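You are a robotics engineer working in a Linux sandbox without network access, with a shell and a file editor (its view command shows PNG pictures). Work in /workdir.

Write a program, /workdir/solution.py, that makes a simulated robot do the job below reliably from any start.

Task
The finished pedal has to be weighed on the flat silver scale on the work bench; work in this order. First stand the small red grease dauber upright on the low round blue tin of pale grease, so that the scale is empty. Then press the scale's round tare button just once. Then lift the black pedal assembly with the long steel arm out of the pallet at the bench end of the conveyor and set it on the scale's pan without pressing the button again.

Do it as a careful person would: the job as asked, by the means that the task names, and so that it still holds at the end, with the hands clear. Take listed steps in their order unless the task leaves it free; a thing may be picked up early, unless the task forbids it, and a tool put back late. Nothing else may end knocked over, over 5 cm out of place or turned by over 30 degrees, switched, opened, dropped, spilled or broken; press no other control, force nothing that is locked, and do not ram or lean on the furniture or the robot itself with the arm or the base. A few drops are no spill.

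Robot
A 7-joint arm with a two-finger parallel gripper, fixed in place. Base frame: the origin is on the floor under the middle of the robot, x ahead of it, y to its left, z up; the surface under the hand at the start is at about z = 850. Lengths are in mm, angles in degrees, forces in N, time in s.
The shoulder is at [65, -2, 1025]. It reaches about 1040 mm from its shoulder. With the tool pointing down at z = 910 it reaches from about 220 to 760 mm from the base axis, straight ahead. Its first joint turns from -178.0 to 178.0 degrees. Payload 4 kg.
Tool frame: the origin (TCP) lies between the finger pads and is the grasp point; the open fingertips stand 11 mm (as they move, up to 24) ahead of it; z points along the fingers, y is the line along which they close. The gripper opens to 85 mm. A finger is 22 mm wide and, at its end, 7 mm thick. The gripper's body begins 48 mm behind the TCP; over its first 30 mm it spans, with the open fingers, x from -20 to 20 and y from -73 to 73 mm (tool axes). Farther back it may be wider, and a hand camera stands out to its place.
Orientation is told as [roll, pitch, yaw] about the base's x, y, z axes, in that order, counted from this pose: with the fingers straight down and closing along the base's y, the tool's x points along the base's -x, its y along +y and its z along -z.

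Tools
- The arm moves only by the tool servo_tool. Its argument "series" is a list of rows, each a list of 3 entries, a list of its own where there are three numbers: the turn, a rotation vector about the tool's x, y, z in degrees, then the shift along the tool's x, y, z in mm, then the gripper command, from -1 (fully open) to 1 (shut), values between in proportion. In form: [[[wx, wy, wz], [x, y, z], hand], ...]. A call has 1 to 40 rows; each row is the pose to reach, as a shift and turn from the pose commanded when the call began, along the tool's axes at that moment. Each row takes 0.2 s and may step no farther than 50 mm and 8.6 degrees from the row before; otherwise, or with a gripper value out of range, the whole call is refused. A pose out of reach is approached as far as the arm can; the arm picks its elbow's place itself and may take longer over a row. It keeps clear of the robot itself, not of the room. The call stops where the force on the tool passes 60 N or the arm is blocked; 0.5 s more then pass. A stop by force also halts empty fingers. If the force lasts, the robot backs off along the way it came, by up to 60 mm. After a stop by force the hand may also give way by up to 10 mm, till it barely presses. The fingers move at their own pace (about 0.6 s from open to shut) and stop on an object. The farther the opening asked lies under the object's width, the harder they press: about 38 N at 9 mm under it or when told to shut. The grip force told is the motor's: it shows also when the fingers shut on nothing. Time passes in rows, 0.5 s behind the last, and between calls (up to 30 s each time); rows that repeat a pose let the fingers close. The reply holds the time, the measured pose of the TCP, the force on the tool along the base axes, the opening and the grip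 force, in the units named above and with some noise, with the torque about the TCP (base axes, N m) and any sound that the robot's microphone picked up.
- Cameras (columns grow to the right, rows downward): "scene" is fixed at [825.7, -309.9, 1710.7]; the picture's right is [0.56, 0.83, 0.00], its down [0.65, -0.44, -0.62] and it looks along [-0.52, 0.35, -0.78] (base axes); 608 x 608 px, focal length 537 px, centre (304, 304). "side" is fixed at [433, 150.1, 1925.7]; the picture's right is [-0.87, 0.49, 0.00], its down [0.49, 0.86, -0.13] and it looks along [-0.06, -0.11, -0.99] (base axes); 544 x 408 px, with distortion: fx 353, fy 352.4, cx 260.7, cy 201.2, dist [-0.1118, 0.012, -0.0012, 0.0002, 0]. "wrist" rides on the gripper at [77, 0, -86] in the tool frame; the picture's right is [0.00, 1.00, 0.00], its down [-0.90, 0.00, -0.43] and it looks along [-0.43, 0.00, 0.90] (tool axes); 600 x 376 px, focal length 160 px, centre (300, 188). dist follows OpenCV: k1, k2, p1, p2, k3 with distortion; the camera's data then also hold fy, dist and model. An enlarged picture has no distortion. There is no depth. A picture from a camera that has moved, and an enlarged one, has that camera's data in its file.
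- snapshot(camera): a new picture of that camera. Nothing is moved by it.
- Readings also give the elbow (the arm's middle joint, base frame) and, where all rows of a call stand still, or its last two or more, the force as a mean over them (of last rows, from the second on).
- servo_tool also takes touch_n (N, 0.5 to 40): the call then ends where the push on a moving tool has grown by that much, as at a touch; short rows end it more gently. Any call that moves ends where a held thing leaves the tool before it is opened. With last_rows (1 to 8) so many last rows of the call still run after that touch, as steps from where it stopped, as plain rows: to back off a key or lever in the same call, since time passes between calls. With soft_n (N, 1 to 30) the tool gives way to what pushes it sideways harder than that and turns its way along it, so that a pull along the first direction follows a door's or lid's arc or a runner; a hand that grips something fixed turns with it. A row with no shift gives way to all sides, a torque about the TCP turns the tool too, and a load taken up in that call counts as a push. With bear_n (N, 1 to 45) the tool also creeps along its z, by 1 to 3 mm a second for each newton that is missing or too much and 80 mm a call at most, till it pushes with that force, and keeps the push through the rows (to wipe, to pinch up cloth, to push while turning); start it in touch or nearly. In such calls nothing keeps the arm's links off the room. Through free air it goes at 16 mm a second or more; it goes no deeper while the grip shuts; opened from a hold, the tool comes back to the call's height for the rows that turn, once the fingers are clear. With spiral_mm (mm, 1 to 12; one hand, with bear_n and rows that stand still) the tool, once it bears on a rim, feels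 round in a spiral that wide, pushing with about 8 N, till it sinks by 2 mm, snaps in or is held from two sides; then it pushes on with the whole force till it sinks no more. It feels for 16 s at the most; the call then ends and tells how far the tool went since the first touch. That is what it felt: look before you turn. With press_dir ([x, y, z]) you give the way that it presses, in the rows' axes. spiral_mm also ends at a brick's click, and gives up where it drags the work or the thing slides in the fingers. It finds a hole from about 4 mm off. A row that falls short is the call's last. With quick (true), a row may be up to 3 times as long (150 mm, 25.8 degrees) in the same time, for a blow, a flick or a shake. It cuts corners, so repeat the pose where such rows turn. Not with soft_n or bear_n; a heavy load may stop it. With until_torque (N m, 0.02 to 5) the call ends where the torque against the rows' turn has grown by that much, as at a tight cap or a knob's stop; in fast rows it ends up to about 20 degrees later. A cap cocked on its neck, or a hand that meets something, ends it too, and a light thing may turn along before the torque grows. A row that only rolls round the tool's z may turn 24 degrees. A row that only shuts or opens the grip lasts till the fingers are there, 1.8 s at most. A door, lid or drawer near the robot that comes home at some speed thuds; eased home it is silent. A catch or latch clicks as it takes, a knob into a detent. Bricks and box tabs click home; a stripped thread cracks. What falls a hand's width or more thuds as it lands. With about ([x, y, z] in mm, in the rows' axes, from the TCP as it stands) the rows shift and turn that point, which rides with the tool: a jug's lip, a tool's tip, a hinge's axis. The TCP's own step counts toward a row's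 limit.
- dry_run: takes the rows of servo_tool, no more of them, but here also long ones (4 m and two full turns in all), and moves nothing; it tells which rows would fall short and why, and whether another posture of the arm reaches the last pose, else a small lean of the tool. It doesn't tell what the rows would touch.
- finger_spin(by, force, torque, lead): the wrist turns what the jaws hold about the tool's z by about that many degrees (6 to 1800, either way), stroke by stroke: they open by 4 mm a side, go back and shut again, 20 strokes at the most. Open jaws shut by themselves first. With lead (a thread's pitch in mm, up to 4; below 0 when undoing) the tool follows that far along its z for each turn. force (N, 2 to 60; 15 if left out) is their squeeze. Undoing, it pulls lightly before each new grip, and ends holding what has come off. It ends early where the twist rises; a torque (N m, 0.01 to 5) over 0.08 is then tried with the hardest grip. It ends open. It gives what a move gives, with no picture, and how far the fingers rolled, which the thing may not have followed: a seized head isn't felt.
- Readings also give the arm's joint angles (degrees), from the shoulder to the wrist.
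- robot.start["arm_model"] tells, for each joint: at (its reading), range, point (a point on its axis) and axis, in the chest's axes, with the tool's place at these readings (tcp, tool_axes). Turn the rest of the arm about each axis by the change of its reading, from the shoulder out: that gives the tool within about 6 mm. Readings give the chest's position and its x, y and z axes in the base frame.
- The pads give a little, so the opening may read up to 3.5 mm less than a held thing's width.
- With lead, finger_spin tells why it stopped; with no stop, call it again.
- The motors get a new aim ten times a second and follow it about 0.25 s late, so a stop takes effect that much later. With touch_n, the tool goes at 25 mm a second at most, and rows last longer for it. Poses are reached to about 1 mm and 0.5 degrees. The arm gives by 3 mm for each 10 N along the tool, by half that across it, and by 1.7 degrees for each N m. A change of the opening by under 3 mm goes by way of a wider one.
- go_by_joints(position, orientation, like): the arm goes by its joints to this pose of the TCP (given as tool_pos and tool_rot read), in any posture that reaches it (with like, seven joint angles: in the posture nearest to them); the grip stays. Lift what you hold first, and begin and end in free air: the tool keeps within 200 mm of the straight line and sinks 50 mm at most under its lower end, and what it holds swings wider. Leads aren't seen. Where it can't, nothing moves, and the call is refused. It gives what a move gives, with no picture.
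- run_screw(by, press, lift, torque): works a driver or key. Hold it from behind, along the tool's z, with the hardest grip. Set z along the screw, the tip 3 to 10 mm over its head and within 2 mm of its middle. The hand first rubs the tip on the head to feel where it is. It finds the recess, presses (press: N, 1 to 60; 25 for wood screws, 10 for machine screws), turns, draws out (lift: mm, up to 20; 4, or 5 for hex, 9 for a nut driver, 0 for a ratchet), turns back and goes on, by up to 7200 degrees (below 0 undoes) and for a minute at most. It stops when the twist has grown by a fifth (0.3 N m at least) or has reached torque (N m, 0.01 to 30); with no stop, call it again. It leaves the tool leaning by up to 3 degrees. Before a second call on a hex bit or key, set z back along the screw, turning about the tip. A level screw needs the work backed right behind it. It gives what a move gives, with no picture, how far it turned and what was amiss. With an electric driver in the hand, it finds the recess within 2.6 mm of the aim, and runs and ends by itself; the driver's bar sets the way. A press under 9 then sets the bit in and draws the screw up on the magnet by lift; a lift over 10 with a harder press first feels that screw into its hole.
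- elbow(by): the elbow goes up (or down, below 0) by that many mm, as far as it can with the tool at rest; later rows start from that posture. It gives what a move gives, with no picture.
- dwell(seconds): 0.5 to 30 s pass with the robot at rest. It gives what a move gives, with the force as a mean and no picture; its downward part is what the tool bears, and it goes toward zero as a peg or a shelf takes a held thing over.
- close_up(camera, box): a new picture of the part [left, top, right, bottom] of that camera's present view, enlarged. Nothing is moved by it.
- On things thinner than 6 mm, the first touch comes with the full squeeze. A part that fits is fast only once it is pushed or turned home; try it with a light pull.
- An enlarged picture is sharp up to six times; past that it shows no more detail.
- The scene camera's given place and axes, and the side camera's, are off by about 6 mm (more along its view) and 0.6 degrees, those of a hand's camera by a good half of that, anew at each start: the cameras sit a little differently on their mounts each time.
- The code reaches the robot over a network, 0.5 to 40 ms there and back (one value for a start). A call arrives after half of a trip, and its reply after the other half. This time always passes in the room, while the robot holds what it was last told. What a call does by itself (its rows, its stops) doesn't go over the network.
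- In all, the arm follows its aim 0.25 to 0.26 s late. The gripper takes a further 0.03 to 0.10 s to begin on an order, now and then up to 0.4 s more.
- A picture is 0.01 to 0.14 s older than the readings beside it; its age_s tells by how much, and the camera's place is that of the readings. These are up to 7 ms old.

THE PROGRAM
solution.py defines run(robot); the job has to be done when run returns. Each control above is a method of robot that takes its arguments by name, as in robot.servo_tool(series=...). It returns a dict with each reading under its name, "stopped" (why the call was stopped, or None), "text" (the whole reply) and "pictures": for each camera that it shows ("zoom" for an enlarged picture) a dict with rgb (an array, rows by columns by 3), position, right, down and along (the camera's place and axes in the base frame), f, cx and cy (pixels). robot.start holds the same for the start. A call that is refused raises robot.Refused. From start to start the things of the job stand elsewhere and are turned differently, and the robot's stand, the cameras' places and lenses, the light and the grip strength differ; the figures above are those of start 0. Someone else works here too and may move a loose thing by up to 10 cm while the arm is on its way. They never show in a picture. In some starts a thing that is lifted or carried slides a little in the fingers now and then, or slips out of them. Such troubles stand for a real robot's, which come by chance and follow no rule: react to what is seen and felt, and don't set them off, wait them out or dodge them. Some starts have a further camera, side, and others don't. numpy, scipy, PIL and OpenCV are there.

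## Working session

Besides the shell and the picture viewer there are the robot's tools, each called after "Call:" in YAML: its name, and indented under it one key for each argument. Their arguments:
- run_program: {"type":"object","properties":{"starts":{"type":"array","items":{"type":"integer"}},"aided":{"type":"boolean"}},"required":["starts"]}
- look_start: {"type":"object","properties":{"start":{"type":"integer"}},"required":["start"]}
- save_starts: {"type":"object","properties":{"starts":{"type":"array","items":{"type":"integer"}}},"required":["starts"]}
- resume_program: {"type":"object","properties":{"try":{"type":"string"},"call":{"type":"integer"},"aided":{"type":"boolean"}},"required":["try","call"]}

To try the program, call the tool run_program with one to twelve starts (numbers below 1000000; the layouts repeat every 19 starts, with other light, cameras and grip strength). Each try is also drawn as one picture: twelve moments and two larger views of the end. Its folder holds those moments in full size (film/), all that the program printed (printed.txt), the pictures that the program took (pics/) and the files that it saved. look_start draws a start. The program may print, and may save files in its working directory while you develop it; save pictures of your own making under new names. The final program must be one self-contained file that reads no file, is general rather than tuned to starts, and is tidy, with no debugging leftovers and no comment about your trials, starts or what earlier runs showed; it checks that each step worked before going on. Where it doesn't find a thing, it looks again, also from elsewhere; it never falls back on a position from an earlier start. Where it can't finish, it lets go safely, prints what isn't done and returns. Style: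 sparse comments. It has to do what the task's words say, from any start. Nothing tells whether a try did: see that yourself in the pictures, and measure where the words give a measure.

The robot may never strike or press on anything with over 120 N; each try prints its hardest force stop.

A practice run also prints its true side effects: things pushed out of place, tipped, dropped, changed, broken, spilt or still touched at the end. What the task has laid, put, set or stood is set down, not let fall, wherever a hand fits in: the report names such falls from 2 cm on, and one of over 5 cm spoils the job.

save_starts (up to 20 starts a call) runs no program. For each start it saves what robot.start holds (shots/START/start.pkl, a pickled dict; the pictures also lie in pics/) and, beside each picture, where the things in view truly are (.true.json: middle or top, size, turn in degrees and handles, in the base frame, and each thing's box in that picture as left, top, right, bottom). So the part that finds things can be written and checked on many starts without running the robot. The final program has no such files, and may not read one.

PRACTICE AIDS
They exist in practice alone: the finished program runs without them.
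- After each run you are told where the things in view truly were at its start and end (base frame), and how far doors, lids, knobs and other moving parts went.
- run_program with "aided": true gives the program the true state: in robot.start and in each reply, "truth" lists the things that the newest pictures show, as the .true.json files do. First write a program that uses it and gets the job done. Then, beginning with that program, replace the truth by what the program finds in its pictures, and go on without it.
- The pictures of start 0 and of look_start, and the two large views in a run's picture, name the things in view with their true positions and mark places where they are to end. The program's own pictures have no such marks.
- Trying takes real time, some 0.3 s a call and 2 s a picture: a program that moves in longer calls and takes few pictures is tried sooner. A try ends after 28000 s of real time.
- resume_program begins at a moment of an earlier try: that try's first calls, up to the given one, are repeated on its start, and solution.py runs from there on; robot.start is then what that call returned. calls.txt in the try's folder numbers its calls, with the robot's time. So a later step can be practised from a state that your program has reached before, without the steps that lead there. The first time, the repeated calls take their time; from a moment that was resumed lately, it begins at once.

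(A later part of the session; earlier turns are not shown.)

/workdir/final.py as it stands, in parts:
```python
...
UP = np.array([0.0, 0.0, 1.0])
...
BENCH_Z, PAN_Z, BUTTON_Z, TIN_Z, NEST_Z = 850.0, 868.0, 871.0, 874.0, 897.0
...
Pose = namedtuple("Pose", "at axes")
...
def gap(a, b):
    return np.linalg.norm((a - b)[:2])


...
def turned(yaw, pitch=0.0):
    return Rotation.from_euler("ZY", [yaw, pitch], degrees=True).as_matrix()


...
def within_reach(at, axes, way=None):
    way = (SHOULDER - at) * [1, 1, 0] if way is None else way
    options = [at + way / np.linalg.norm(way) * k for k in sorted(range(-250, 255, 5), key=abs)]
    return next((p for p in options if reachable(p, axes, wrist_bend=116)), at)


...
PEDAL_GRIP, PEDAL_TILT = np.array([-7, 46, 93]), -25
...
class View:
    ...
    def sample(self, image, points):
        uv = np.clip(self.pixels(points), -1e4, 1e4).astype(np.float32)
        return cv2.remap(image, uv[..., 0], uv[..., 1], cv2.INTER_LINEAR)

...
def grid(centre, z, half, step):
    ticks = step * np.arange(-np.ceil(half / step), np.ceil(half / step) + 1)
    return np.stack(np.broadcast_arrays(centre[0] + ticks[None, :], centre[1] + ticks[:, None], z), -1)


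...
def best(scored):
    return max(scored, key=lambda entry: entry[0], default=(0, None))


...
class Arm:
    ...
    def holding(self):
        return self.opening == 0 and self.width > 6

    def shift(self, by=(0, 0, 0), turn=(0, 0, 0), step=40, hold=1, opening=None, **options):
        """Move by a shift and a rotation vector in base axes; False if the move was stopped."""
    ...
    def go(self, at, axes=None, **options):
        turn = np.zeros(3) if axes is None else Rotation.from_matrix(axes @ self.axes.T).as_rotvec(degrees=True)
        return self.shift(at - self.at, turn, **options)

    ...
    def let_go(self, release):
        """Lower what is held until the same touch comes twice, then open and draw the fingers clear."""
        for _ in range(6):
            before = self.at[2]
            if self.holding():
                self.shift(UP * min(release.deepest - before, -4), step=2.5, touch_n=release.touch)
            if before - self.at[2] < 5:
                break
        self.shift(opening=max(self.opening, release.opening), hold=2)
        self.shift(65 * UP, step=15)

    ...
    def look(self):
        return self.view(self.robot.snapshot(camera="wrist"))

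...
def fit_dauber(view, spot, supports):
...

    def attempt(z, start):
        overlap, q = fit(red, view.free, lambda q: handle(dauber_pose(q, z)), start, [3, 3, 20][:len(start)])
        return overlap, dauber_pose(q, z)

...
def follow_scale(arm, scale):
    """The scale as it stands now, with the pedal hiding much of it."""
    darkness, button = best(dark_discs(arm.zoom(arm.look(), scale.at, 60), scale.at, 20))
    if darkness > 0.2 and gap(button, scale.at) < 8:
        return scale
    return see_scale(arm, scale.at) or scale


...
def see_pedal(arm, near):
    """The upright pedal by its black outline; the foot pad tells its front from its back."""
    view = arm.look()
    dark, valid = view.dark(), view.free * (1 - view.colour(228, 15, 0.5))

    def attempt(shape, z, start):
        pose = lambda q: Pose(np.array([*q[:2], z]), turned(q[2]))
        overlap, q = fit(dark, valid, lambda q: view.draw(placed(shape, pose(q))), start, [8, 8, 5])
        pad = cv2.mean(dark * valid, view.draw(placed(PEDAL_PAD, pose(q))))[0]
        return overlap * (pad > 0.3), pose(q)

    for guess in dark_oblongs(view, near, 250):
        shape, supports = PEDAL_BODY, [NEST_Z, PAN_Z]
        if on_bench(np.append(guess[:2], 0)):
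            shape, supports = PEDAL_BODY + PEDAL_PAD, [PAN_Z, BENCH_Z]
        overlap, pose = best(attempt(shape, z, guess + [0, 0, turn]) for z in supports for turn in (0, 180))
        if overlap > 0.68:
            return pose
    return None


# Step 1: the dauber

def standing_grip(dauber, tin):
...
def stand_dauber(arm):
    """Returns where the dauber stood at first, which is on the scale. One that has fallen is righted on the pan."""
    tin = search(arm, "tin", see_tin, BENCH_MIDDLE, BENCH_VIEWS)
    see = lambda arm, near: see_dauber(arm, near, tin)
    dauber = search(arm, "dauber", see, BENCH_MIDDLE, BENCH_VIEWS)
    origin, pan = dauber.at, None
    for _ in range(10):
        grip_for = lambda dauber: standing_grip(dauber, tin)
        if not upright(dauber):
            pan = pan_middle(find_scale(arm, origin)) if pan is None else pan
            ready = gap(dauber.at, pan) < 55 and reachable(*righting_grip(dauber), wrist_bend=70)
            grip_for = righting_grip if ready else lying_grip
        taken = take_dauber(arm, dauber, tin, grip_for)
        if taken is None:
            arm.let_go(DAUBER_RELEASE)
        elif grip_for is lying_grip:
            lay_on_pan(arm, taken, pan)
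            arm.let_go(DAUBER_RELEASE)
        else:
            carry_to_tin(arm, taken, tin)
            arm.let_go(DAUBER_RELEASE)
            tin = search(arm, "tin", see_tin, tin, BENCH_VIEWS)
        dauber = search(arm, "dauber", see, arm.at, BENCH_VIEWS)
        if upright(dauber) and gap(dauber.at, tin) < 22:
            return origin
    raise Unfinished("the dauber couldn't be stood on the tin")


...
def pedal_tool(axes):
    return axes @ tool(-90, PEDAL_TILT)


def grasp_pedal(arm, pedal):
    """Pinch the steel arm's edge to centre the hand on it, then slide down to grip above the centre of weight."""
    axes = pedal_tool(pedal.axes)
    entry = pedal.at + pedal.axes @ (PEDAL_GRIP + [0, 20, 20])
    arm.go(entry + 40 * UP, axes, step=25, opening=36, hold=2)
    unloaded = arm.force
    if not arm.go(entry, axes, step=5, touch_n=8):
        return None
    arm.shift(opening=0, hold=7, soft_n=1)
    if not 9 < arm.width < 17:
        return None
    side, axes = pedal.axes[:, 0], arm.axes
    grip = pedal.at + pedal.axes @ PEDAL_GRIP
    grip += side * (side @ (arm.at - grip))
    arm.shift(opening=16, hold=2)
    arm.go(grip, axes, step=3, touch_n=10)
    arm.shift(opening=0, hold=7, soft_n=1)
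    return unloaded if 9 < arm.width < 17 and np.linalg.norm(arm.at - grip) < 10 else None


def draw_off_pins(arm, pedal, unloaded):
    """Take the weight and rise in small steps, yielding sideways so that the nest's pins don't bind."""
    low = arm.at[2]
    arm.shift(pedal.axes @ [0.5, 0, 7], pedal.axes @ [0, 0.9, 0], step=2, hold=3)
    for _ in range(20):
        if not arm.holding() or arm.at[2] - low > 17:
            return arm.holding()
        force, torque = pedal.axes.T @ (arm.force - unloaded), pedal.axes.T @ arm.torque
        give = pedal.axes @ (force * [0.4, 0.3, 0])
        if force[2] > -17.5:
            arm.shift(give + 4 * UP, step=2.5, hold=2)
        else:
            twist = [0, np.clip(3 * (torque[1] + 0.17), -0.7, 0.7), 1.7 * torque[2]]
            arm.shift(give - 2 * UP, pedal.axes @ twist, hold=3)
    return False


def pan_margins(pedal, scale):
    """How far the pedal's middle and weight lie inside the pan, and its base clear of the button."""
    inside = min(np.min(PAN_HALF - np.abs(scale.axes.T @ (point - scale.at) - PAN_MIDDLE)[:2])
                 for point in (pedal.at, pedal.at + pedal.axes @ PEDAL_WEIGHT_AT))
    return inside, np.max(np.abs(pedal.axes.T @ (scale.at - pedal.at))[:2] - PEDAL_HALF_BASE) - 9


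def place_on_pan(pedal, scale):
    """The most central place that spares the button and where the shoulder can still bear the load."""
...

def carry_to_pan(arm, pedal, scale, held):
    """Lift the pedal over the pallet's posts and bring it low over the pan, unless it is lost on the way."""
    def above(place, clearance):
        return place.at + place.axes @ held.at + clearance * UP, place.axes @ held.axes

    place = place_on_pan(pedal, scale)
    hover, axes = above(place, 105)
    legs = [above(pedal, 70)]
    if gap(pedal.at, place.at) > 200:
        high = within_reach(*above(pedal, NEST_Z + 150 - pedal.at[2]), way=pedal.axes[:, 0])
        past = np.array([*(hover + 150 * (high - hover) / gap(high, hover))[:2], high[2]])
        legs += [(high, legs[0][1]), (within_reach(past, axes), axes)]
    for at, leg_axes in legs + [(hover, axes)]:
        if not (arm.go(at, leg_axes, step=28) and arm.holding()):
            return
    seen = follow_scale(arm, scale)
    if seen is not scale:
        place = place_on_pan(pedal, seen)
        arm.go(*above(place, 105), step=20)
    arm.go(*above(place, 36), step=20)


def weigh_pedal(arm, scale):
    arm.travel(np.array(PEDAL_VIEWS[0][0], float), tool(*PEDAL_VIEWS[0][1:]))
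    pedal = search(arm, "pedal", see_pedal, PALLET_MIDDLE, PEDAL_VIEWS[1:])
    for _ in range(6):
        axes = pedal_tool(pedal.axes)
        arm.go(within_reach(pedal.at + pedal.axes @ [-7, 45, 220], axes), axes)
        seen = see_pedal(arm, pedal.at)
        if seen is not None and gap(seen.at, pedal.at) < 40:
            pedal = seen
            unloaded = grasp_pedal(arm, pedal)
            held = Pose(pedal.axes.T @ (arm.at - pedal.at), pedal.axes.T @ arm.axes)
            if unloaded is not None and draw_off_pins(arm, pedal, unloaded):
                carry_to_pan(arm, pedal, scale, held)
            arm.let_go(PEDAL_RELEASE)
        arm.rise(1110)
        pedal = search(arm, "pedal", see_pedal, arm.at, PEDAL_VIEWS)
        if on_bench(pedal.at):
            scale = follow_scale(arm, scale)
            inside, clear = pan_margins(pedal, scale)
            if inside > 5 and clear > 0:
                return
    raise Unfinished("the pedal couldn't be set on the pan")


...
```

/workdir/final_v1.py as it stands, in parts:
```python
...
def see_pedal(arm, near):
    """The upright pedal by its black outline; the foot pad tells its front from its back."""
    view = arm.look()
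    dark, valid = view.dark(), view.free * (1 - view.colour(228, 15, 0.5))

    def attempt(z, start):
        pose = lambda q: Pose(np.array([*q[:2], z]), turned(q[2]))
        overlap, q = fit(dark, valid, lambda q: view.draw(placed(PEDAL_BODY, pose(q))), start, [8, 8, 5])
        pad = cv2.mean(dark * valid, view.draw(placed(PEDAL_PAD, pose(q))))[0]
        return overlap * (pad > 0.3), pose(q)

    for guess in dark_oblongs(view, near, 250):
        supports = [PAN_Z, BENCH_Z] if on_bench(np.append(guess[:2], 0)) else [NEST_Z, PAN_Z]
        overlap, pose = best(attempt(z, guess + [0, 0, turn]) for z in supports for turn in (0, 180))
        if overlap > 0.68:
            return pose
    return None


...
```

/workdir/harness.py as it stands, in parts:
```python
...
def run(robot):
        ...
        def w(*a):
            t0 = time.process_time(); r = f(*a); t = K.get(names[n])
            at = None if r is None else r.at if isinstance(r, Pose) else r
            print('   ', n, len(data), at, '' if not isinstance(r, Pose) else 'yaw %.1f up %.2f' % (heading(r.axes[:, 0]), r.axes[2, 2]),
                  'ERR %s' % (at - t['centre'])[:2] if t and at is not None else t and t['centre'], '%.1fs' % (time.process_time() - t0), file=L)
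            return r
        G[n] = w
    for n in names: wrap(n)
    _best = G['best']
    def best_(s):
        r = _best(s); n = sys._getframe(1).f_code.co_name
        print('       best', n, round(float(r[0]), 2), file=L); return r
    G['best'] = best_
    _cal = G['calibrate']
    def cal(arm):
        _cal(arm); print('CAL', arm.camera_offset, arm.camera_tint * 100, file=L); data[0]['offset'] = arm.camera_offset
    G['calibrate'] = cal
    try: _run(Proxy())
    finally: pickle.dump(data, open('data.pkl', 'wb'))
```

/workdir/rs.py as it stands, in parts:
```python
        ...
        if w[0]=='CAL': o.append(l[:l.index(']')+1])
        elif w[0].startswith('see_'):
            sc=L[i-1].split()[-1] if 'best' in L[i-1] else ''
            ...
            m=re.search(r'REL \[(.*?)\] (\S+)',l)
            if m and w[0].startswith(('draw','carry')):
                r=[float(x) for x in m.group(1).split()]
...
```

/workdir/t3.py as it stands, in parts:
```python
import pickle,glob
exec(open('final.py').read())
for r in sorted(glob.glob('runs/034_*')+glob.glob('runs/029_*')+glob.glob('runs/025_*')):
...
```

```bash
cd /workdir && cp final.py final_v2.py && python - <<'E'
s=open('final.py').read()
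def rep(a,b):
    global s
    assert s.count(a)==1,a
    s=s.replace(a,b)
rep("""        return overlap * (pad > 0.3), pose(q)
""","""        return overlap * (pad > 0.3) - 0.04 * (z < max(supports)), pose(q)
""")
rep("""    def attempt(shape, z, start):
        pose = lambda q: Pose(np.array([*q[:2], z]), turned(q[2]))""","""    def attempt(z, start):
        pose = lambda q: Pose(np.array([*q[:2], z]), turned(q[2]))""")
rep("best(attempt(shape, z, guess + [0, 0, turn])","best(attempt(z, guess + [0, 0, turn])")
rep("""# Step 1: the dauber
""","""def sunk_by(arm, pedal, gripped):
    \"\"\"How far the pedal has slid down in the fingers since the view taken when it was gripped.\"\"\"
    strip = pedal.at + grid((5, 70), 70, 63, 0.5)[90:-90] @ pedal.axes.T
    before, dark = gripped.sample(gripped.dark(), strip[6:-6, 6:-6]), arm.look().dark()
    return np.argmax([cv2.matchTemplate(gripped.sample(dark, strip - drop * UP), before, cv2.TM_CCOEFF_NORMED).max()
                      for drop in range(22)])


# Step 1: the dauber
""")
rep("force[2] > -17.5","force[2] > -16")
rep("""def pan_margins(""","""def lift_pedal(arm, pedal, unloaded, legs):
    \"\"\"True if the pedal is up in a sound grip. One that has slid far is brought back down for a new grip.\"\"\"
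    gripped, way = arm.look(), []
    lifted = draw_off_pins(arm, pedal, unloaded)
    while lifted and (sunk := sunk_by(arm, pedal, gripped)) < 8:
        if len(way) == len(legs):
            return True
        way.append(Pose(arm.at, arm.axes))
        lifted = arm.go(*legs[len(way) - 1], step=28) and arm.holding()
    for at, axes in reversed(way):
        if arm.holding():
            arm.go(at + sunk * UP, axes, step=20)
    return False


def pan_margins(""")
i=s.index("def carry_to_pan("); j=s.index("    seen = follow_scale(arm, scale)\n    if seen is not scale")
s=s[:i]+'''def carry_to_pan(arm, pedal, scale, unloaded):
    """Lift the gripped pedal over the pallet's posts and bring it low over the pan, unless the grip fails."""
    held = Pose(pedal.axes.T @ (arm.at - pedal.at), pedal.axes.T @ arm.axes)

    def above(place, clearance):
        return Pose(place.at + place.axes @ held.at + clearance * UP, place.axes @ held.axes)

    place = place_on_pan(pedal, scale)
    hover = above(place, 105)
    up, across = [above(pedal, 70)], [hover]
    if gap(pedal.at, place.at) > 200:
        high = within_reach(*above(pedal, NEST_Z + 150 - pedal.at[2]), way=pedal.axes[:, 0])
        past = np.array([*(hover.at + 150 * (high - hover.at) / gap(high, hover.at))[:2], high[2]])
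        up.append(Pose(high, arm.axes))
        across.insert(0, Pose(within_reach(past, hover.axes), hover.axes))
    if not (lift_pedal(arm, pedal, unloaded, up) and all(arm.go(*leg, step=28) and arm.holding() for leg in across)):
        return
'''+s[j:]
rep("""            held = Pose(pedal.axes.T @ (arm.at - pedal.at), pedal.axes.T @ arm.axes)
            if unloaded is not None and draw_off_pins(arm, pedal, unloaded):
                carry_to_pan(arm, pedal, scale, held)
""","""            if unloaded is not None:
                carry_to_pan(arm, pedal, scale, unloaded)
""")
rep("""    for _ in range(6):
        axes = pedal_tool(pedal.axes)""","""    for _ in range(10):
        axes = pedal_tool(pedal.axes)""")
open('final.py','w').write(s)
h=open('harness.py').read()
if 'sunk_by' not in h:
    h=h.replace("    _cal = G['calibrate']","""    _sunk = G['sunk_by']
    def sunk_(*a):
        t0 = time.process_time(); r = _sunk(*a); print('SUNK', r, '%.2fs' % (time.process_time() - t0), file=L); return r
    G['sunk_by'] = sunk_
    _cal = G['calibrate']""")
    open('harness.py','w').write(h)
r=open('rs.py').read()
if 'SUNK' not in r:
    r=r.replace("        elif w[0].startswith('see_'):","        elif w[0]=='SUNK': o.append('S'+w[1])\n        elif w[0].startswith('see_'):").replace("('draw','carry')","('draw','carry','lift')")
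    open('rs.py','w').write(r)
E
cat > exp6.py <<'E'

def run(robot):
    arm = Arm(robot); arm.camera_offset = np.array([1.8, -1.7, -1.5]); arm.look()
    weigh_pedal(arm, Pose(np.array([395., 577, BUTTON_Z]), np.eye(3)))
E
cat final.py exp6.py harness.py > solution.py; grep -n "105.7\|103.7" runs/029_start9/calls.txt; grep CAL runs/029_start9/log.txt; cat lg.py
```

```text
74:74 103.7 s servo_tool
75:75 105.7 s servo_tool
76:76 105.7 s snapshot
CAL [ 1.8 -1.7 -1.5] [103.2 102.   94.8]
import sys,re
L=open(f'runs/{sys.argv[1]}/log.txt').read().split('\n')
t0,t1=float(sys.argv[2]),float(sys.argv[3]); t=0; b=[]
for l in L:
    w=l.split()
    if not w: continue
    if w[0]=='best': b.append(w[2]); continue
    if not l.startswith((' ','CAL')): t=float(w[1])
    if t0<=t<=t1:
        if l.startswith(' '): print('   ',' '.join(w),b)
        else:
            m=re.match(r'(\S+) (\S+) (\[.*?\]) (\[.*?\]) (\[.*?\]) (.*)',l)
            if m: print(m[1].split('<')[0][:9],m[2],[round(float(x)) for x in m[3][1:-1].split()],[round(float(x)) for x in m[4][1:-1].split()],m[6][:100])
    b=[]
```

Call:
resume_program:
  try: "029_start9"
  call: 75
  aided: true

```text
start 9: the program crashed; ended at 312 s after 134 calls; force stops 0; side effects: pedal was dropped, not set down; pedal assembly was let fall 5 cm into its place; picture: runs/035_start9/film.png
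truly, at the start (base frame, mm): grease dauber middle [443.0, 435.0, 903.0], turned 17.0 degrees; grease tin middle [235.0, 675.0, 862.0], turned -144.0 degrees; parts scale tare button middle [395.0, 577.0, 869.0], slid to -0.0 (shut 0.0, open 2.0); pedal assembly middle [575.0, -148.0, 955.0], turned 180.0 degrees; parts scale pan top [450.0, 473.0, 868.0], turned 180.0 degrees; pedal arm middle [522.0, -16.0, 992.0], turned to -0.0 degrees (shut 0.0, open 13.0); black block middle [507.0, 47.0, 918.0], turned 180.0 degrees; fixture pallet middle [585.0, -50.0, 921.0], turned 180.0 degrees
truly, at the end (base frame, mm): grease dauber middle [233.0, 676.0, 909.0], turned 44.0 degrees; grease tin middle [235.0, 675.0, 862.0], turned -144.0 degrees; parts scale tare button middle [395.0, 577.0, 869.0], slid to -0.0 (shut 0.0, open 2.0); pedal assembly middle [576.0, -143.0, 967.0], turned -179.0 degrees; parts scale pan top [450.0, 473.0, 868.0], turned 180.0 degrees; pedal arm middle [519.0, -11.0, 995.0], turned to -0.0 degrees (shut 0.0, open 13.0); black block middle [507.0, 47.0, 918.0], turned 180.0 degrees; fixture pallet middle [585.0, -50.0, 921.0], turned 180.0 degrees
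truly, parts that move: parts scale tare button slides from 0 (shut) to 2 (open) mm: -0 at the start, -0 to -0 on the way, -0 at the end; pedal arm turns from 0 (shut) to 13 (open) degrees: -0 at the start, -0 to -0 on the way, -0 at the end
Traceback (most recent call last):
  File "solution.py", line 875, in run
    try: _run(Proxy())
         ~~~~^^^^^^^^^
  File "solution.py", line 817, in run
    weigh_pedal(arm, Pose(np.array([395., 577, BUTTON_Z]), np.eye(3)))
    ~~~~~~~~~~~^^^^^^^^^^^^^^^^^^^^^^^^^^^^^^^^^^^^^^^^^^^^^^^^^^^^^^^
  File "solution.py", line 798, in weigh_pedal
    raise Unfinished("the pedal couldn't be set on the pan")
<run_path>.Unfinished: the pedal couldn't be set on the pan
```

```bash
cd /workdir && grep -v "best\|^rise\|^weigh" runs/035_start9/log.txt | sed 's/<[a-z_]*//; s/stopped in row [0-9]*: the force on the tool changed[^]]*\]/T/; s/J\[[^]]*\]//; s/  */ /g' | cut -c1-150 | head -62
```

```text
travel 106.8 [ 540. -100.2 1170.6] [0.3 0. 0.7] [0.0, 0.0, 0.01] 85.2 
 see_pedal 2 [ 580.3 -149.3 897. ] yaw 0.1 up 1.00 ERR [ 4.3 -6.3] 0.5s
 see_pedal 3 [ 579.7 -147.2 897. ] yaw 2.6 up 1.00 ERR [ 3.7 -4.2] 0.5s
grasp_pedal 110.4 [ 568.2 -82.6 1050.3] [ 0.2 0.2 -0.3] [-0.01, 0.03, 0.01] 36.3 
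grasp_pedal 112.9 [ 570.6 -81.4 1011.8] [-0.1 0.2 2.9] [0.03, -0.12, 0.01] 36.3 
grasp_pedal 115.2 [ 567.9 -81.4 1009.9] [-1.9 -0.1 -0. ] [0.0, -0.03, -0.08] 12.3 REL [ 8.1 -61.6 -42.9] 4
grasp_pedal 116.5 [ 567.9 -81.3 1010.9] [-0.1 -0.1 -0.6] [0.01, 0.0, 0.01] 15.7 REL [ 8.1 -61.7 -43.9] 4
grasp_pedal 119.0 [568.6 -94.8 999.3] [-0.6 0.1 0.8] [-0.02, -0.04, 0.01] 15.7 ['T REL [ 7.4 -48.2 -32.3] 4
grasp_pedal 121.3 [568.2 -94.4 998.9] [ 0. -0.3 0.2] [0.0, 0.07, 0.02] 12.0 REL [ 7.8 -48.6 -31.9] 4
let_go 122.7 [568.2 -94.4 998.8] [-0.8 -0.4 -0.3] [-0.04, -0.06, -0.04] 12.0 ['T REL [ 7.8 -48.6 -31.8] 4
let_go 123.8 [568.1 -94.7 999.2] [-1.2 -0.4 0.7] [0.01, -0.05, -0.04] 16.4 REL [ 7.9 -48.3 -32.2] 4
let_go 125.5 [ 568.1 -94.2 1063.4] [ 0.3 -0.8 0.6] [-0.02, 0.01, -0.04] 16.8 REL [ 7.9 -48.8 -96.4] 4
 see_pedal 4 [ 581.1 -147.6 897. ] yaw 3.1 up 1.00 ERR [ 5.1 -4.6] 0.7s
 see_pedal 5 [ 581.3 -147.5 897. ] yaw 3.2 up 1.00 ERR [ 5.3 -4.5] 0.7s
grasp_pedal 130.8 [ 570.9 -81.3 1049.6] [-0. -0.1 -0.5] [-0.01, -0.02, -0.03] 35.5 
grasp_pedal 133.2 [ 570.2 -82.2 1011.8] [-1.4 -0.6 3.3] [0.02, -0.07, 0.01] 35.5 
grasp_pedal 135.7 [ 567.7 -82.1 1010.7] [-0.9 -0.1 0.1] [0.03, 0.02, -0.04] 12.1 REL [ 8.3 -60.9 -43.7] 4
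grasp_pedal 137.0 [ 567.7 -82.2 1011.6] [ 0.2 -0.1 -0.4] [0.02, 0.02, -0.01] 15.7 REL [ 8.3 -60.8 -44.6] 4
grasp_pedal 139.5 [568.2 -94.3 999. ] [-1.4 0.2 -0.2] [-0.01, -0.04, -0.01] 15.7 ['T REL [ 7.8 -48.7 -32. ] 4
grasp_pedal 141.8 [568. -94.2 999.2] [-0.2 -0.2 0.1] [0.01, -0.04, 0.01] 12.1 REL [ 8. -48.8 -32.2] 4
let_go 143.1 [568. -94.2 999.2] [-0.7 -0.4 0.8] [0.05, -0.01, 0.03] 12.1 ['T REL [ 8. -48.8 -32.2] 4
let_go 144.4 [567.8 -94.4 999.4] [-1.1 -0.4 0.6] [-0.01, -0.02, -0.03] 16.5 REL [ 8.2 -48.6 -32.4] 4
let_go 146.1 [ 568.7 -94.6 1064.5] [ 0. -0.1 0.5] [0.0, -0.02, -0.01] 16.4 REL [ 7.3 -48.4 -97.5] 4
 see_pedal 6 [ 581.3 -148.1 897. ] yaw 3.5 up 1.00 ERR [ 5.3 -5.1] 0.6s
 see_pedal 7 [ 579.1 -146.5 897. ] yaw 3.5 up 1.00 ERR [ 3.1 -3.5] 0.7s
grasp_pedal 151.4 [ 568.3 -81.7 1048.7] [-0.2 0.2 -0.9] [-0.03, -0.02, -0.01] 35.7 
grasp_pedal 153.7 [ 567.7 -80.5 1011.4] [-0.9 0.5 2.6] [0.06, -0.05, 0.06] 35.7 
grasp_pedal 156.0 [ 567.6 -80.6 1009.3] [-0.5 -0.4 -0.1] [-0.03, -0.01, -0.04] 11.9 REL [ 8.4 -62.4 -42.3] 4
grasp_pedal 157.5 [ 567.4 -80.6 1010.4] [-0.1 -0.1 -0.6] [0.0, 0.02, -0.02] 15.6 REL [ 8.6 -62.4 -43.4] 4
grasp_pedal 159.9 [568. -93.1 998.8] [-1.2 -0.6 0.2] [0.01, 0.02, -0.01] 15.6 ['T REL [ 8. -49.9 -31.8] 4
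grasp_pedal 162.3 [567.8 -92.7 999. ] [-0.7 -0.4 0.2] [0.05, 0.01, 0.02] 12.0 REL [ 8.2 -50.3 -32. ] 4
let_go 163.6 [567.7 -92.7 999. ] [-1.4 0.8 0.2] [0.04, 0.01, 0.04] 12.0 ['T REL [ 8.3 -50.3 -32. ] 4
let_go 164.9 [567.6 -91.5 999.1] [-0.3 -0. 0.1] [0.01, -0.01, 0.01] 16.6 REL [ 8.4 -51.5 -32.1] 4
let_go 166.6 [ 567.2 -92.3 1063.7] [ 0. 0.5 -0.2] [0.01, -0.02, -0.01] 16.6 REL [ 8.8 -50.7 -96.7] 4
 see_pedal 8 [ 580.3 -147.5 897. ] yaw 2.6 up 1.00 ERR [ 4.3 -4.5] 0.8s
 see_pedal 9 [ 580.1 -147.7 897. ] yaw 2.4 up 1.00 ERR [ 4.1 -4.7] 0.7s
grasp_pedal 172.1 [ 570.2 -81.1 1050. ] [-0.1 0.1 -0.7] [0.0, -0.01, 0.02] 36.5 
grasp_pedal 174.6 [ 569.7 -82. 1011.8] [-1.1 0.7 4.3] [0.02, -0.12, 0.0] 36.5 
grasp_pedal 177.1 [ 567.4 -82.7 1010. ] [-1.1 -0.1 -0. ] [0.0, -0.08, -0.07] 11.8 REL [ 8.6 -60.3 -43. ] 4
grasp_pedal 178.4 [ 567.9 -82.6 1011.4] [-0.2 -0. -0.7] [0.0, -0.01, 0.0] 15.8 REL [ 8.1 -60.4 -44.4] 4
grasp_pedal 180.9 [567.7 -94.5 999.1] [0.4 0.8 1.8] [0.02, -0.06, -0.04] 15.6 ['T REL [ 8.3 -48.5 -32.1] 4
grasp_pedal 183.2 [567.5 -94.2 998.8] [ 0.3 -0.1 0.1] [-0.02, -0.06, -0.08] 11.9 REL [ 8.5 -48.8 -31.8] 4
let_go 184.5 [567.5 -94.3 998.7] [0. 1. 1.] [0.01, 0.03, -0.04] 11.9 ['T REL [ 8.5 -48.7 -31.7] 4
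let_go 185.8 [567.3 -94.3 999.1] [-1.3 -0. 0.9] [-0.02, -0.03, -0.03] 16.4 REL [ 8.7 -48.7 -32.1] 4
let_go 187.5 [ 566.8 -94. 1063.6] [0.4 0.1 0.1] [0.02, -0.02, -0.02] 16.8 REL [ 9.2 -49. -96.6] 4
 see_pedal 10 [ 580.6 -148.2 897. ] yaw 2.4 up 1.00 ERR [ 4.6 -5.2] 0.7s
 see_pedal 11 [ 577.8 -147.8 897. ] yaw 1.9 up 1.00 ERR [ 1.8 -4.8] 0.7s
grasp_pedal 192.8 [ 568.9 -82.1 1050.6] [ 0.4 0.2 -0.6] [0.0, -0.01, 0.0] 36.1 
grasp_pedal 195.3 [ 569. -81.8 1011.9] [-0.8 -0.6 3.6] [0.01, -0.12, -0.04] 36.1 
grasp_pedal 197.9 [ 567.3 -82.2 1010.8] [-0.9 -0.2 0.1] [-0.08, -0.03, -0.05] 12.1 REL [ 8.7 -60.8 -43.8] 4
grasp_pedal 199.2 [ 567.3 -82.1 1011.7] [-0.1 -0.3 -0.7] [-0.01, 0.03, -0.01] 15.6 REL [ 8.7 -60.9 -44.7] 4
grasp_pedal 201.7 [568. -95.7 999. ] [-0.6 -0.4 0.9] [0.03, -0.06, -0.01] 15.6 ['T REL [ 8. -47.3 -32. ] 4
grasp_pedal 204.0 [567.8 -95.1 998.9] [-0.5 -0.1 0.6] [0.02, -0.02, -0.02] 12.1 REL [ 8.2 -47.9 -31.9] 4
let_go 205.3 [567.8 -95.1 998.9] [-0.7 0.1 0.3] [0.03, -0.02, 0.05] 12.1 ['T REL [ 8.2 -47.9 -31.9] 4
let_go 206.6 [567.6 -95.5 999.2] [-1.2 -0.6 0.7] [-0.01, -0.02, -0.05] 16.2 REL [ 8.4 -47.5 -32.2] 4
let_go 208.3 [ 567.1 -95.4 1063.8] [-0.1 -0.6 0.6] [0.0, 0.03, 0.04] 16.7 REL [ 8.9 -47.6 -96.8] 4
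 see_pedal 12 [ 579.1 -148.2 897. ] yaw 1.5 up 1.00 ERR [ 3.1 -5.2] 0.7s
 see_pedal 13 [ 579.6 -147. 897. ] yaw 2.7 up 1.00 ERR [ 3.6 -4. ] 0.5s
grasp_pedal 213.5 [ 569.4 -81.3 1051.1] [ 0.2 0.2 -0.7] [0.03, -0.02, 0.0] 35.7 
grasp_pedal 216.0 [ 569.8 -81.6 1011.8] [-0.7 0.6 3.9] [0.04, -0.11, 0.03] 35.7 
grasp_pedal 218.5 [ 567.4 -81.9 1009.5] [-0.8 -0.1 0.1] [0.02, -0.06, 0.0] 11.9 REL [ 8.6 -61.1 -42.5] 4
grasp_pedal 220.1 [ 567.7 -81.5 1010.8] [-0.2 0.1 -0.7] [0.0, 0.01, 0.0] 15.7 REL [ 8.3 -61.5 -43.8] 4
```

View /workdir/runs/035_start9/film.png

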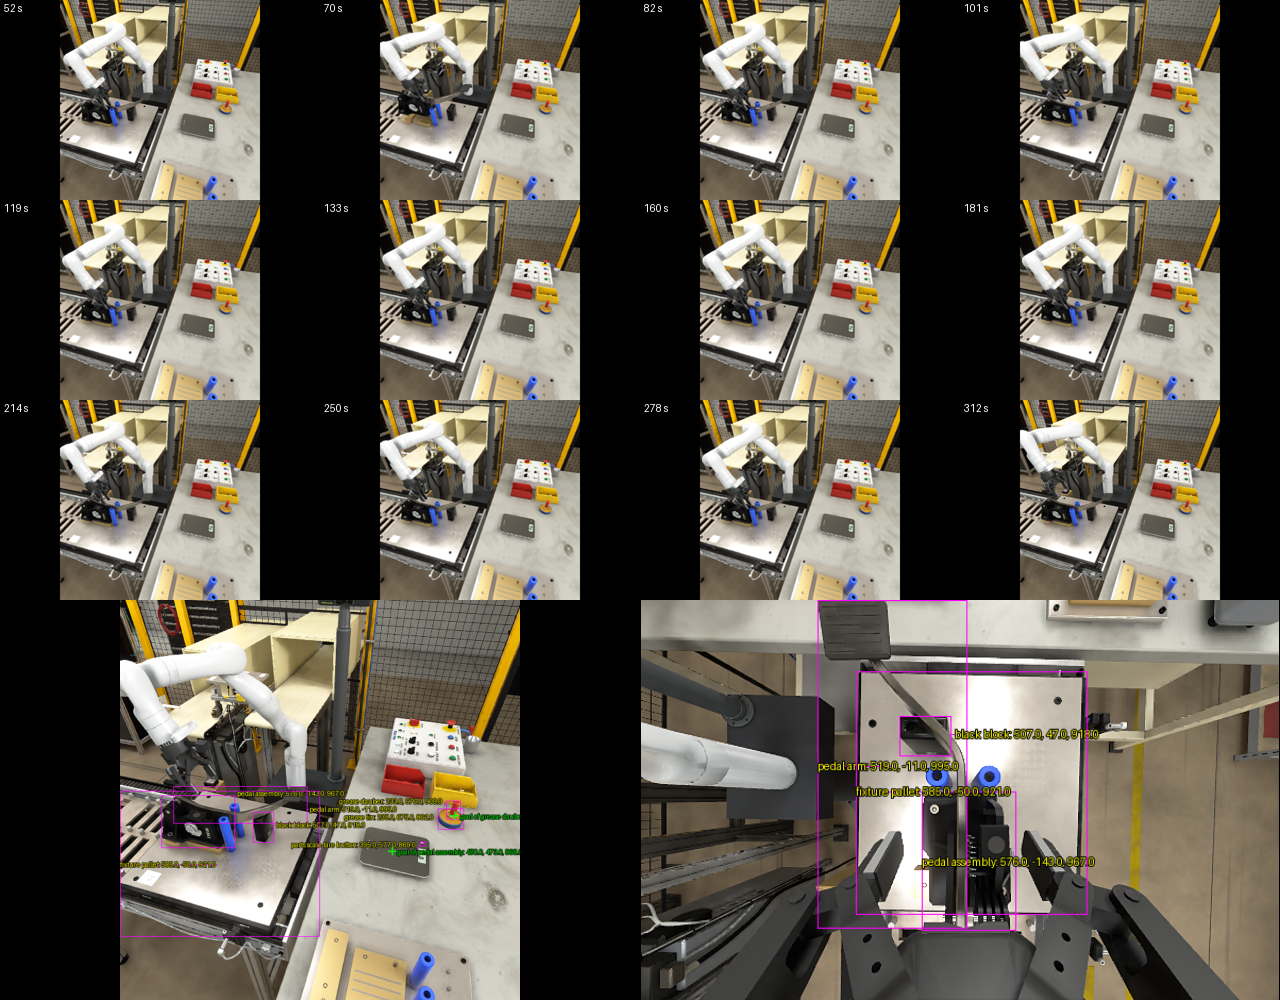

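```bash
cd /workdir && python - <<'E'
s=open('final.py').read()
i=s.index("def grasp_pedal("); j=s.index("def draw_off_pins(")
s=s[:i]+'''def grasp_pedal(arm, pedal):
    """Pinch the steel arm's edge to centre the hand on it, then slide down to grip above the centre of weight.
    Returns the force on the unloaded hand, or None."""
    axes, grip = pedal_tool(pedal.axes), pedal.at + pedal.axes @ PEDAL_GRIP
    entry = grip + pedal.axes @ [0, 20, 20]
    arm.go(entry + 40 * UP, axes, step=25, opening=36, hold=2)
    unloaded = arm.force
    if not arm.go(entry, axes, step=5, touch_n=8):  # It may be perched on the nest's pins.
        arm.shift(8 * UP)
        grip[2] += arm.at[2] - entry[2]
    arm.shift(opening=0, hold=7, soft_n=1)
    if not 9 < arm.width < 17:
        return None
    side, axes = pedal.axes[:, 0], arm.axes
    grip += side * (side @ (arm.at - grip))
    arm.shift(opening=16, hold=2)
    arm.go(grip + 20 * UP, axes, step=5, touch_n=10)
    arm.go(grip, axes, step=3, touch_n=10)
    arm.shift(opening=0, hold=7, soft_n=1)
    return unloaded if 9 < arm.width < 17 and gap(arm.at, grip) < 8 and arm.at[2] < grip[2] + 15 else None


'''+s[j:]
open('final.py','w').write(s)
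E
cat final.py exp6.py harness.py > solution.py
cat > pl.sh <<'E'
grep -v "best\|^rise\|^weigh\|^travel" runs/$1/log.txt | sed 's/<[a-z_]*//; s/\[.stopped in row [0-9]*: the force on the tool changed[^]]*\]/T/; s/J\[[^]]*\]//; s/  */ /g; s/_[a-z_]* / /' | cut -c1-130
E
```

```text
(no output)
```

Call:
resume_program:
  try: "029_start9"
  call: 75
  aided: true

```text
start 9: the program crashed; ended at 541 s after 316 calls; force stops 0; side effects: pedal was dropped, not set down; pedal assembly was let fall 5 cm into its place; picture: runs/036_start9/film.png
truly, at the start (base frame, mm): grease dauber middle [443.0, 435.0, 903.0], turned 17.0 degrees; grease tin middle [235.0, 675.0, 862.0], turned -144.0 degrees; parts scale tare button middle [395.0, 577.0, 869.0], slid to -0.0 (shut 0.0, open 2.0); pedal assembly middle [575.0, -148.0, 955.0], turned 180.0 degrees; parts scale pan top [450.0, 473.0, 868.0], turned 180.0 degrees; pedal arm middle [522.0, -16.0, 992.0], turned to -0.0 degrees (shut 0.0, open 13.0); black block middle [507.0, 47.0, 918.0], turned 180.0 degrees; fixture pallet middle [585.0, -50.0, 921.0], turned 180.0 degrees
truly, at the end (base frame, mm): grease dauber middle [233.0, 676.0, 909.0], turned 44.0 degrees; grease tin middle [235.0, 675.0, 862.0], turned -144.0 degrees; parts scale tare button middle [395.0, 577.0, 869.0], slid to -0.0 (shut 0.0, open 2.0); pedal assembly middle [576.0, -143.0, 967.0], turned -179.0 degrees; parts scale pan top [450.0, 473.0, 868.0], turned 180.0 degrees; pedal arm middle [520.0, -11.0, 996.0], turned to -0.0 degrees (shut 0.0, open 13.0); fixture pallet middle [585.0, -50.0, 921.0], turned 180.0 degrees; black block middle [507.0, 47.0, 918.0], turned 180.0 degrees
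truly, parts that move: parts scale tare button slides from 0 (shut) to 2 (open) mm: -0 at the start, -0 to -0 on the way, -0 at the end; pedal arm turns from 0 (shut) to 13 (open) degrees: -0 at the start, -0 to -0 on the way, -0 at the end
Traceback (most recent call last):
  File "solution.py", line 877, in run
    try: _run(Proxy())
         ~~~~^^^^^^^^^
  File "solution.py", line 819, in run
    weigh_pedal(arm, Pose(np.array([395., 577, BUTTON_Z]), np.eye(3)))
    ~~~~~~~~~~~^^^^^^^^^^^^^^^^^^^^^^^^^^^^^^^^^^^^^^^^^^^^^^^^^^^^^^^
  File "solution.py", line 800, in weigh_pedal
    raise Unfinished("the pedal couldn't be set on the pan")
<run_path>.Unfinished: the pedal couldn't be set on the pan
```

```bash
cd /workdir && sh pl.sh 036_start9 | head -32
```

```text
 see 2 [ 579.9 -148.3 897. ] yaw 1.2 up 1.00 ERR [ 3.9 -5.3] 0.8s
 see 3 [ 578.1 -148.5 897. ] yaw 1.6 up 1.00 ERR [ 2.1 -5.5] 1.0s
grasp 111.1 [ 568. -82.5 1049. ] [-0.2 0.2 -0.5] [0.03, 0.02, 0.0] 36.5 
grasp 113.5 [ 570.9 -82.4 1012.2] [-0.9 1.3 3.3] [-0.02, -0.07, 0.01] 36.5 
grasp 116.0 [ 567.6 -83.3 1011.3] [-0.8 -0.9 0. ] [-0.07, -0.09, -0.04] 11.9 REL [ 8.4 -59.7 -44.3] 4
grasp 117.1 [ 568.1 -82.7 1012.9] [-0. 0. -0.6] [0.01, 0.0, 0.0] 15.6 REL [ 7.9 -60.3 -45.9] 4
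grasp 118.8 [ 567.7 -103.1 1009.7] [0.4 0.4 0.1] [0.04, -0.04, 0.02] 15.6 REL [ 8.3 -39.9 -42.7] 4
grasp 120.8 [ 568.7 -102.9 999.4] [-0.6 -0.5 1.4] [-0.01, -0.02, 0.01] 15.6 T REL [ 7.3 -40.1 -32.4] 4
grasp 123.1 [ 568.2 -103. 999.4] [-0.5 -0. 0.2] [0.0, -0.06, -0.03] 11.8 REL [ 7.8 -40. -32.4] 4
draw 125.3 [ 568.4 -102.9 999.6] [ 1.6 -2.5 -16.4] [-0.09, -0.33, 0.11] 11.8 REL [ 7.6 -40.1 -32.6] 4
draw 126.6 [ 568.4 -102.7 1004. ] [ -3. -1.6 -17.1] [-0.14, -0.32, 0.04] 11.8 REL [ 7.6 -40.3 -37. ] 4
draw 127.9 [ 568.4 -102.7 1004. ] [ -2.7 0.5 -14.6] [-0.11, -0.26, 0.06] 11.8 REL [ 7.6 -40.3 -37. ] 4
draw 129.2 [ 568.1 -102.7 1005.9] [ 0.4 1.3 -17.1] [-0.09, -0.2, -0.03] 11.8 REL [ 7.9 -40.3 -38.9] 4
draw 130.5 [ 567.8 -102.9 1006. ] [ 0.7 2. -14.3] [-0.01, -0.25, -0.04] 11.8 REL [ 8.2 -40.1 -39. ] 4
draw 131.8 [ 567.8 -102.8 1008.5] [ -0.6 -0.6 -17.3] [-0.15, -0.2, 0.01] 11.8 REL [ 8.2 -40.2 -41.5] 4
draw 133.2 [ 567.9 -102.8 1008.5] [ -1.9 -1.9 -13.4] [-0.15, -0.11, 0.01] 11.8 REL [ 8.1 -40.2 -41.5] 4
draw 134.5 [ 567.4 -103.3 1009. ] [ 1. 0.3 -17.4] [-0.11, -0.22, 0.01] 11.8 REL [ 8.6 -39.7 -42. ] 4
draw 135.8 [ 567.4 -103.3 1009. ] [ -2. 1.2 -14.6] [-0.06, -0.15, 0.02] 11.8 REL [ 8.6 -39.7 -42. ] 4
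draw 137.1 [ 567.3 -103.4 1012.8] [ 1.2 -0.9 -16.4] [-0.09, -0.21, 0.01] 11.8 REL [ 8.7 -40.6 -45.8] 3
draw 138.4 [ 567.4 -103.4 1016. ] [ -1.6 -0.1 -17.3] [-0.11, -0.19, 0.05] 11.8 REL [ 8.6 -39.6 -49. ] 3
draw 139.8 [ 567.2 -103.5 1016.1] [ 0.1 1.4 -14.5] [0.02, -0.18, 0.01] 11.8 REL [ 8.8 -40.5 -49.1] 3
draw 141.1 [ 566.9 -103.3 1018.1] [ -0.5 -0.9 -17.1] [-0.16, -0.14, 0.02] 11.8 REL [ 9.1 -40.7 -51.1] 3
SUNK 21 0.11s
let 143.4 [ 567.3 -102.8 1017.8] [-2.2 -2.9 -6.9] [-0.02, 0.15, -0.07] 11.8 T REL [ 8.7 -40.2 -50.8] 4
let 145.2 [ 567.7 -102.7 1017.7] [-0.7 -0.1 -0.7] [0.03, 0.0, -0.02] 16.9 REL [ 8.3 -40.3 -50.7] 4
let 146.9 [ 567.5 -103.1 1082.9] [-0.5 -0.2 0.5] [0.0, -0.01, 0.0] 16.9 
 see 6 [ 580.5 -147.1 897. ] yaw 2.6 up 1.00 ERR [ 4.5 -4.1] 0.6s
 see 7 [ 581.2 -147.4 897. ] yaw 2.9 up 1.00 ERR [ 5.2 -4.4] 0.4s
grasp 151.7 [ 571. -81.5 1050.7] [ 0. 0.3 -0.7] [0.0, 0.0, -0.02] 35.5 
grasp 154.2 [ 570.6 -82.4 1011.8] [-0.4 -0.8 3.4] [0.0, -0.11, -0.02] 35.5 
grasp 156.7 [ 567.8 -82.7 1010.8] [-1.5 -0. -0.1] [0.0, -0.04, -0.01] 12.1 REL [ 8.2 -60.3 -43.8] 4
grasp 158.0 [ 568.1 -82.4 1012. ] [-0. -0.3 -0.3] [-0.02, -0.02, 0.0] 15.7 REL [ 7.9 -60.6 -45. ] 4
```

```bash
cd /workdir && grep -n " 123.1 s" runs/036_start9/calls.txt; cat > exp7.py <<'E'

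np.set_printoptions(precision=1, suppress=True, linewidth=220)
def run(robot):
    arm = Arm(robot); arm.opening = 0
    def T(tag):
        r = robot.servo_tool(series=[[[0, 0, 0], [0, 0, 0], 1 - 2 * arm.opening / 85]] * 2)
        t = {t['name']: t for t in r['truth']}; p = t['pedal assembly']
        print(tag, arm.at, np.array(p['centre']), t.get('pedal arm', {}).get('centre'), p['tilt'], p['yaw'], np.array(r['mean force']), r['wrist_torque'], r['grip_width'])
    arm.look(); T('0')
    arm.shift(5 * UP, step=2.5, hold=2); T('pull')
    for k in range(2):
        for name, by, turn in (('+x', [2, 0, 0], [0, 3, 0]), ('-x', [-2, 0, 0], [0, -3, 0]), ('yaw+', [0, 0, 0], [0, 0, 3]), ('yaw-', [0, 0, 0], [0, 0, -3]), ('pitch', [0, -1, 0], [4, 0, 0])):
            arm.shift(np.array(by, float), np.array(turn, float), hold=2); T(name)
            arm.shift(-np.array(by, float), -np.array(turn, float), hold=2)
        arm.shift(2 * UP, hold=2); T('pull')
E
cat final.py exp7.py > solution.py
```

```text
88:88 123.1 s servo_tool
```

View /workdir/runs/036_start9/film.png

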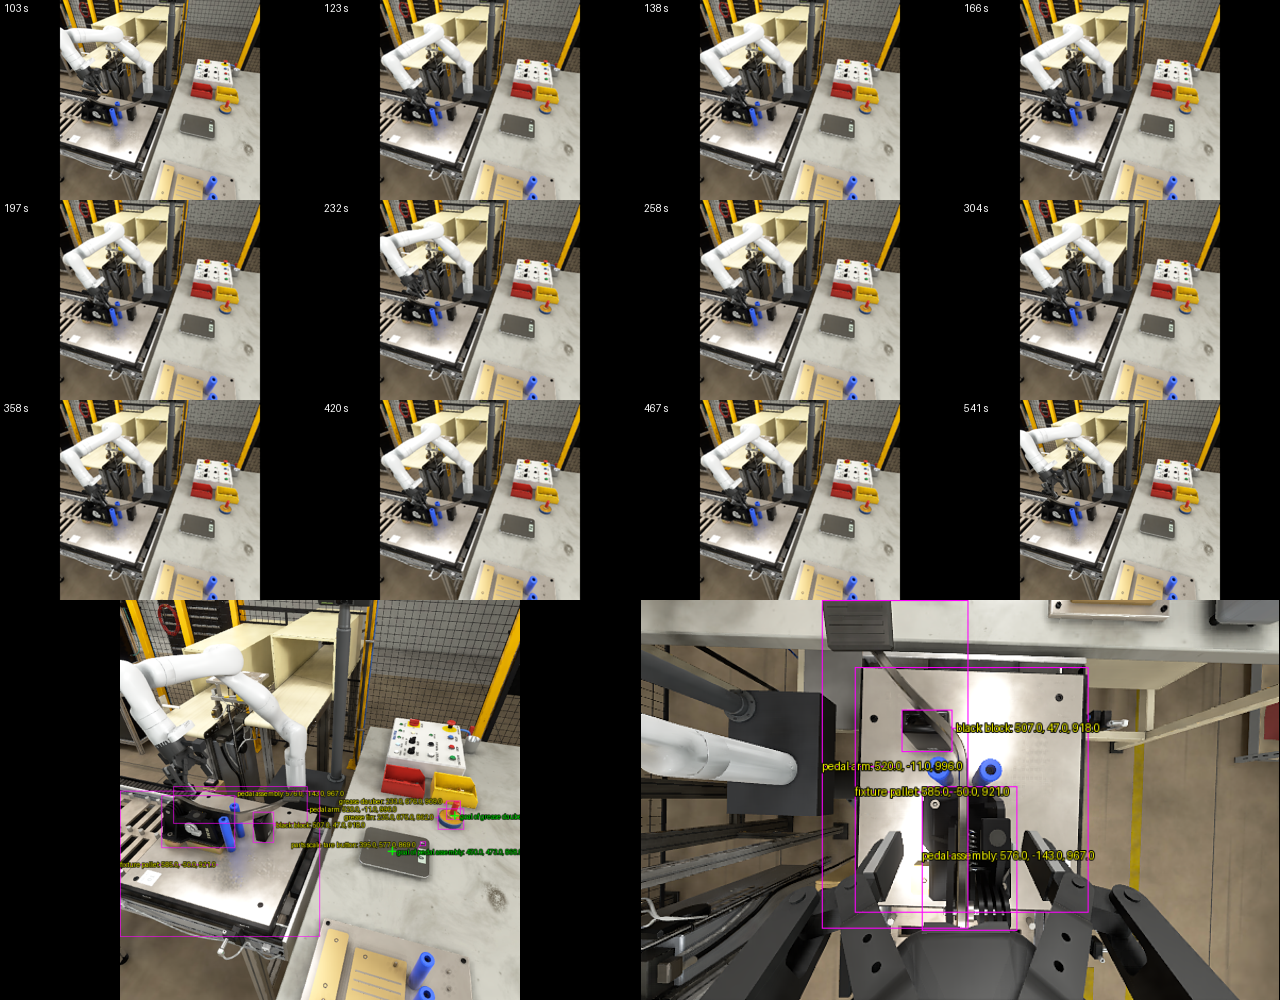

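Call:
resume_program:
  try: "036_start9"
  call: 88
  aided: true

```text
start 9: the program ran to its end; ended at 162 s after 38 calls; force stops 0; side effects: pedal arm is still touched; pedal was dropped, not set down; pedal assembly was let fall 5 cm into its place; picture: runs/037_start9/film.png
truly, at the start (base frame, mm): grease dauber middle [443.0, 435.0, 903.0], turned 17.0 degrees; grease tin middle [235.0, 675.0, 862.0], turned -144.0 degrees; parts scale tare button middle [395.0, 577.0, 869.0], slid to -0.0 (shut 0.0, open 2.0); pedal assembly middle [575.0, -148.0, 955.0], turned 180.0 degrees; parts scale pan top [450.0, 473.0, 868.0], turned 180.0 degrees; pedal arm middle [522.0, -16.0, 992.0], turned to -0.0 degrees (shut 0.0, open 13.0); black block middle [507.0, 47.0, 918.0], turned 180.0 degrees; fixture pallet middle [585.0, -50.0, 921.0], turned 180.0 degrees
truly, at the end (base frame, mm): grease dauber middle [233.0, 676.0, 909.0], turned 44.0 degrees; grease tin middle [235.0, 675.0, 862.0], turned -144.0 degrees; parts scale tare button middle [395.0, 577.0, 869.0], slid to -0.0 (shut 0.0, open 2.0); pedal assembly middle [575.0, -144.0, 967.0], turned -179.0 degrees; parts scale pan top [450.0, 473.0, 868.0], turned 180.0 degrees; pedal arm middle [521.0, -11.0, 996.0], turned to -0.0 degrees (shut 0.0, open 13.0); fixture pallet middle [585.0, -50.0, 921.0], turned 180.0 degrees; black block middle [507.0, 47.0, 918.0], turned 180.0 degrees
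truly, parts that move: parts scale tare button slides from 0 (shut) to 2 (open) mm: -0 at the start, -0 to -0 on the way, -0 at the end; pedal arm turns from 0 (shut) to 13 (open) degrees: -0 at the start, -0 to -0 on the way, -0 at the end
0 [ 568.1 -103.1  999.8] [ 576. -143.  967.] [520.0, -10.0, 995.0] 4 -179.0 [-0.3  0.   0.1] [-0.04, 0.01, -0.05] 11.9
pull [ 568.  -103.1  999.9] [ 576. -143.  967.] [520.0, -10.0, 996.0] 4 -179.0 [ -0.7  -2.  -14.1] [-0.23, -0.04, 0.07] 11.9
+x [ 568.7 -102.9  999.9] [ 576. -143.  967.] [520.0, -10.0, 995.0] 4 -179.0 [ -5.1  -1.7 -13.2] [-0.12, -0.66, -0.05] 13.1
-x [ 566.3 -103.2 1001.3] [ 575. -143.  968.] [518.0, -10.0, 996.0] 4 -179.0 [  2.4  -2.5 -10.2] [0.04, 0.27, -0.1] 11.9
yaw+ [ 567.5 -103.5 1001.2] [ 576. -143.  967.] [519.0, -11.0, 996.0] 3 -179.0 [ -0.4  -2.7 -12.7] [-0.18, -0.25, -0.7] 12.4
yaw- [ 567.4 -104.7 1000.8] [ 574. -145.  967.] [523.0, -11.0, 996.0] 4 179.0 [ -1.1  -5.2 -11.7] [-0.23, -0.06, 0.27] 11.9
pitch [ 568.2 -105.1 1001.2] [ 575. -144.  967.] [521.0, -11.0, 996.0] 3 -179.0 [ -0.7  -3.9 -12. ] [-0.27, 0.04, -0.23] 11.9
pull [ 567.8 -103.3 1002.1] [ 575. -144.  967.] [521.0, -10.0, 996.0] 4 -179.0 [ -0.8  -1.8 -12.2] [-0.04, 0.0, -0.13] 11.9
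+x [ 568.7 -103.  1002.3] [ 576. -144.  967.] [521.0, -10.0, 995.0] 4 -179.0 [ -4.7  -2.3 -13.6] [0.03, -0.57, -0.17] 12.9
-x [ 566.7 -102.8 1003.4] [ 575. -143.  968.] [519.0, -11.0, 996.0] 4 -179.0 [ 0.6 -3.  -9.8] [-0.06, 0.46, -0.07] 12.4
yaw+ [ 567.5 -103.1 1003.5] [ 576. -143.  967.] [519.0, -11.0, 996.0] 4 -179.0 [ -2.8  -1.2 -10.6] [-0.23, -0.23, -0.68] 13.0
yaw- [ 567.5 -104.1 1003.4] [ 574. -145.  967.] [523.0, -11.0, 996.0] 4 179.0 [ -3.   -4.3 -11.7] [-0.23, -0.03, 0.25] 12.0
pitch [ 568.2 -104.8 1003.4] [ 575. -144.  967.] [521.0, -11.0, 996.0] 3 -179.0 [ -1.2  -3.5 -10.8] [-0.3, 0.15, -0.23] 12.0
pull [ 568.  -103.2 1004.5] [ 575. -144.  967.] [521.0, -11.0, 996.0] 4 -179.0 [ -1.2  -2.6 -10.5] [-0.1, 0.08, -0.29] 12.0
```

```bash
cd /workdir && python - <<'E'
s=open('exp7.py').read()
i=s.index("    arm.shift(5 * UP")
s=s[:i]+"""    start = arm.at.copy(); axes = arm.axes
    for dy in (8, 15, 24):
        arm.shift(opening=16, hold=2); arm.go(start + [0, dy, 3], axes, step=4); arm.shift(opening=0, hold=7, soft_n=1); T('grip %d' % dy)
        arm.shift(6 * UP, step=2, hold=2); T('pull')
        for k in range(2):
            arm.shift(3 * UP, step=2, hold=2); T('pull')
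        arm.shift(-20 * UP, step=2, touch_n=12)
"""
open('exp7.py','w').write(s)
E
cat final.py exp7.py > solution.py
```

```text
(no output)
```

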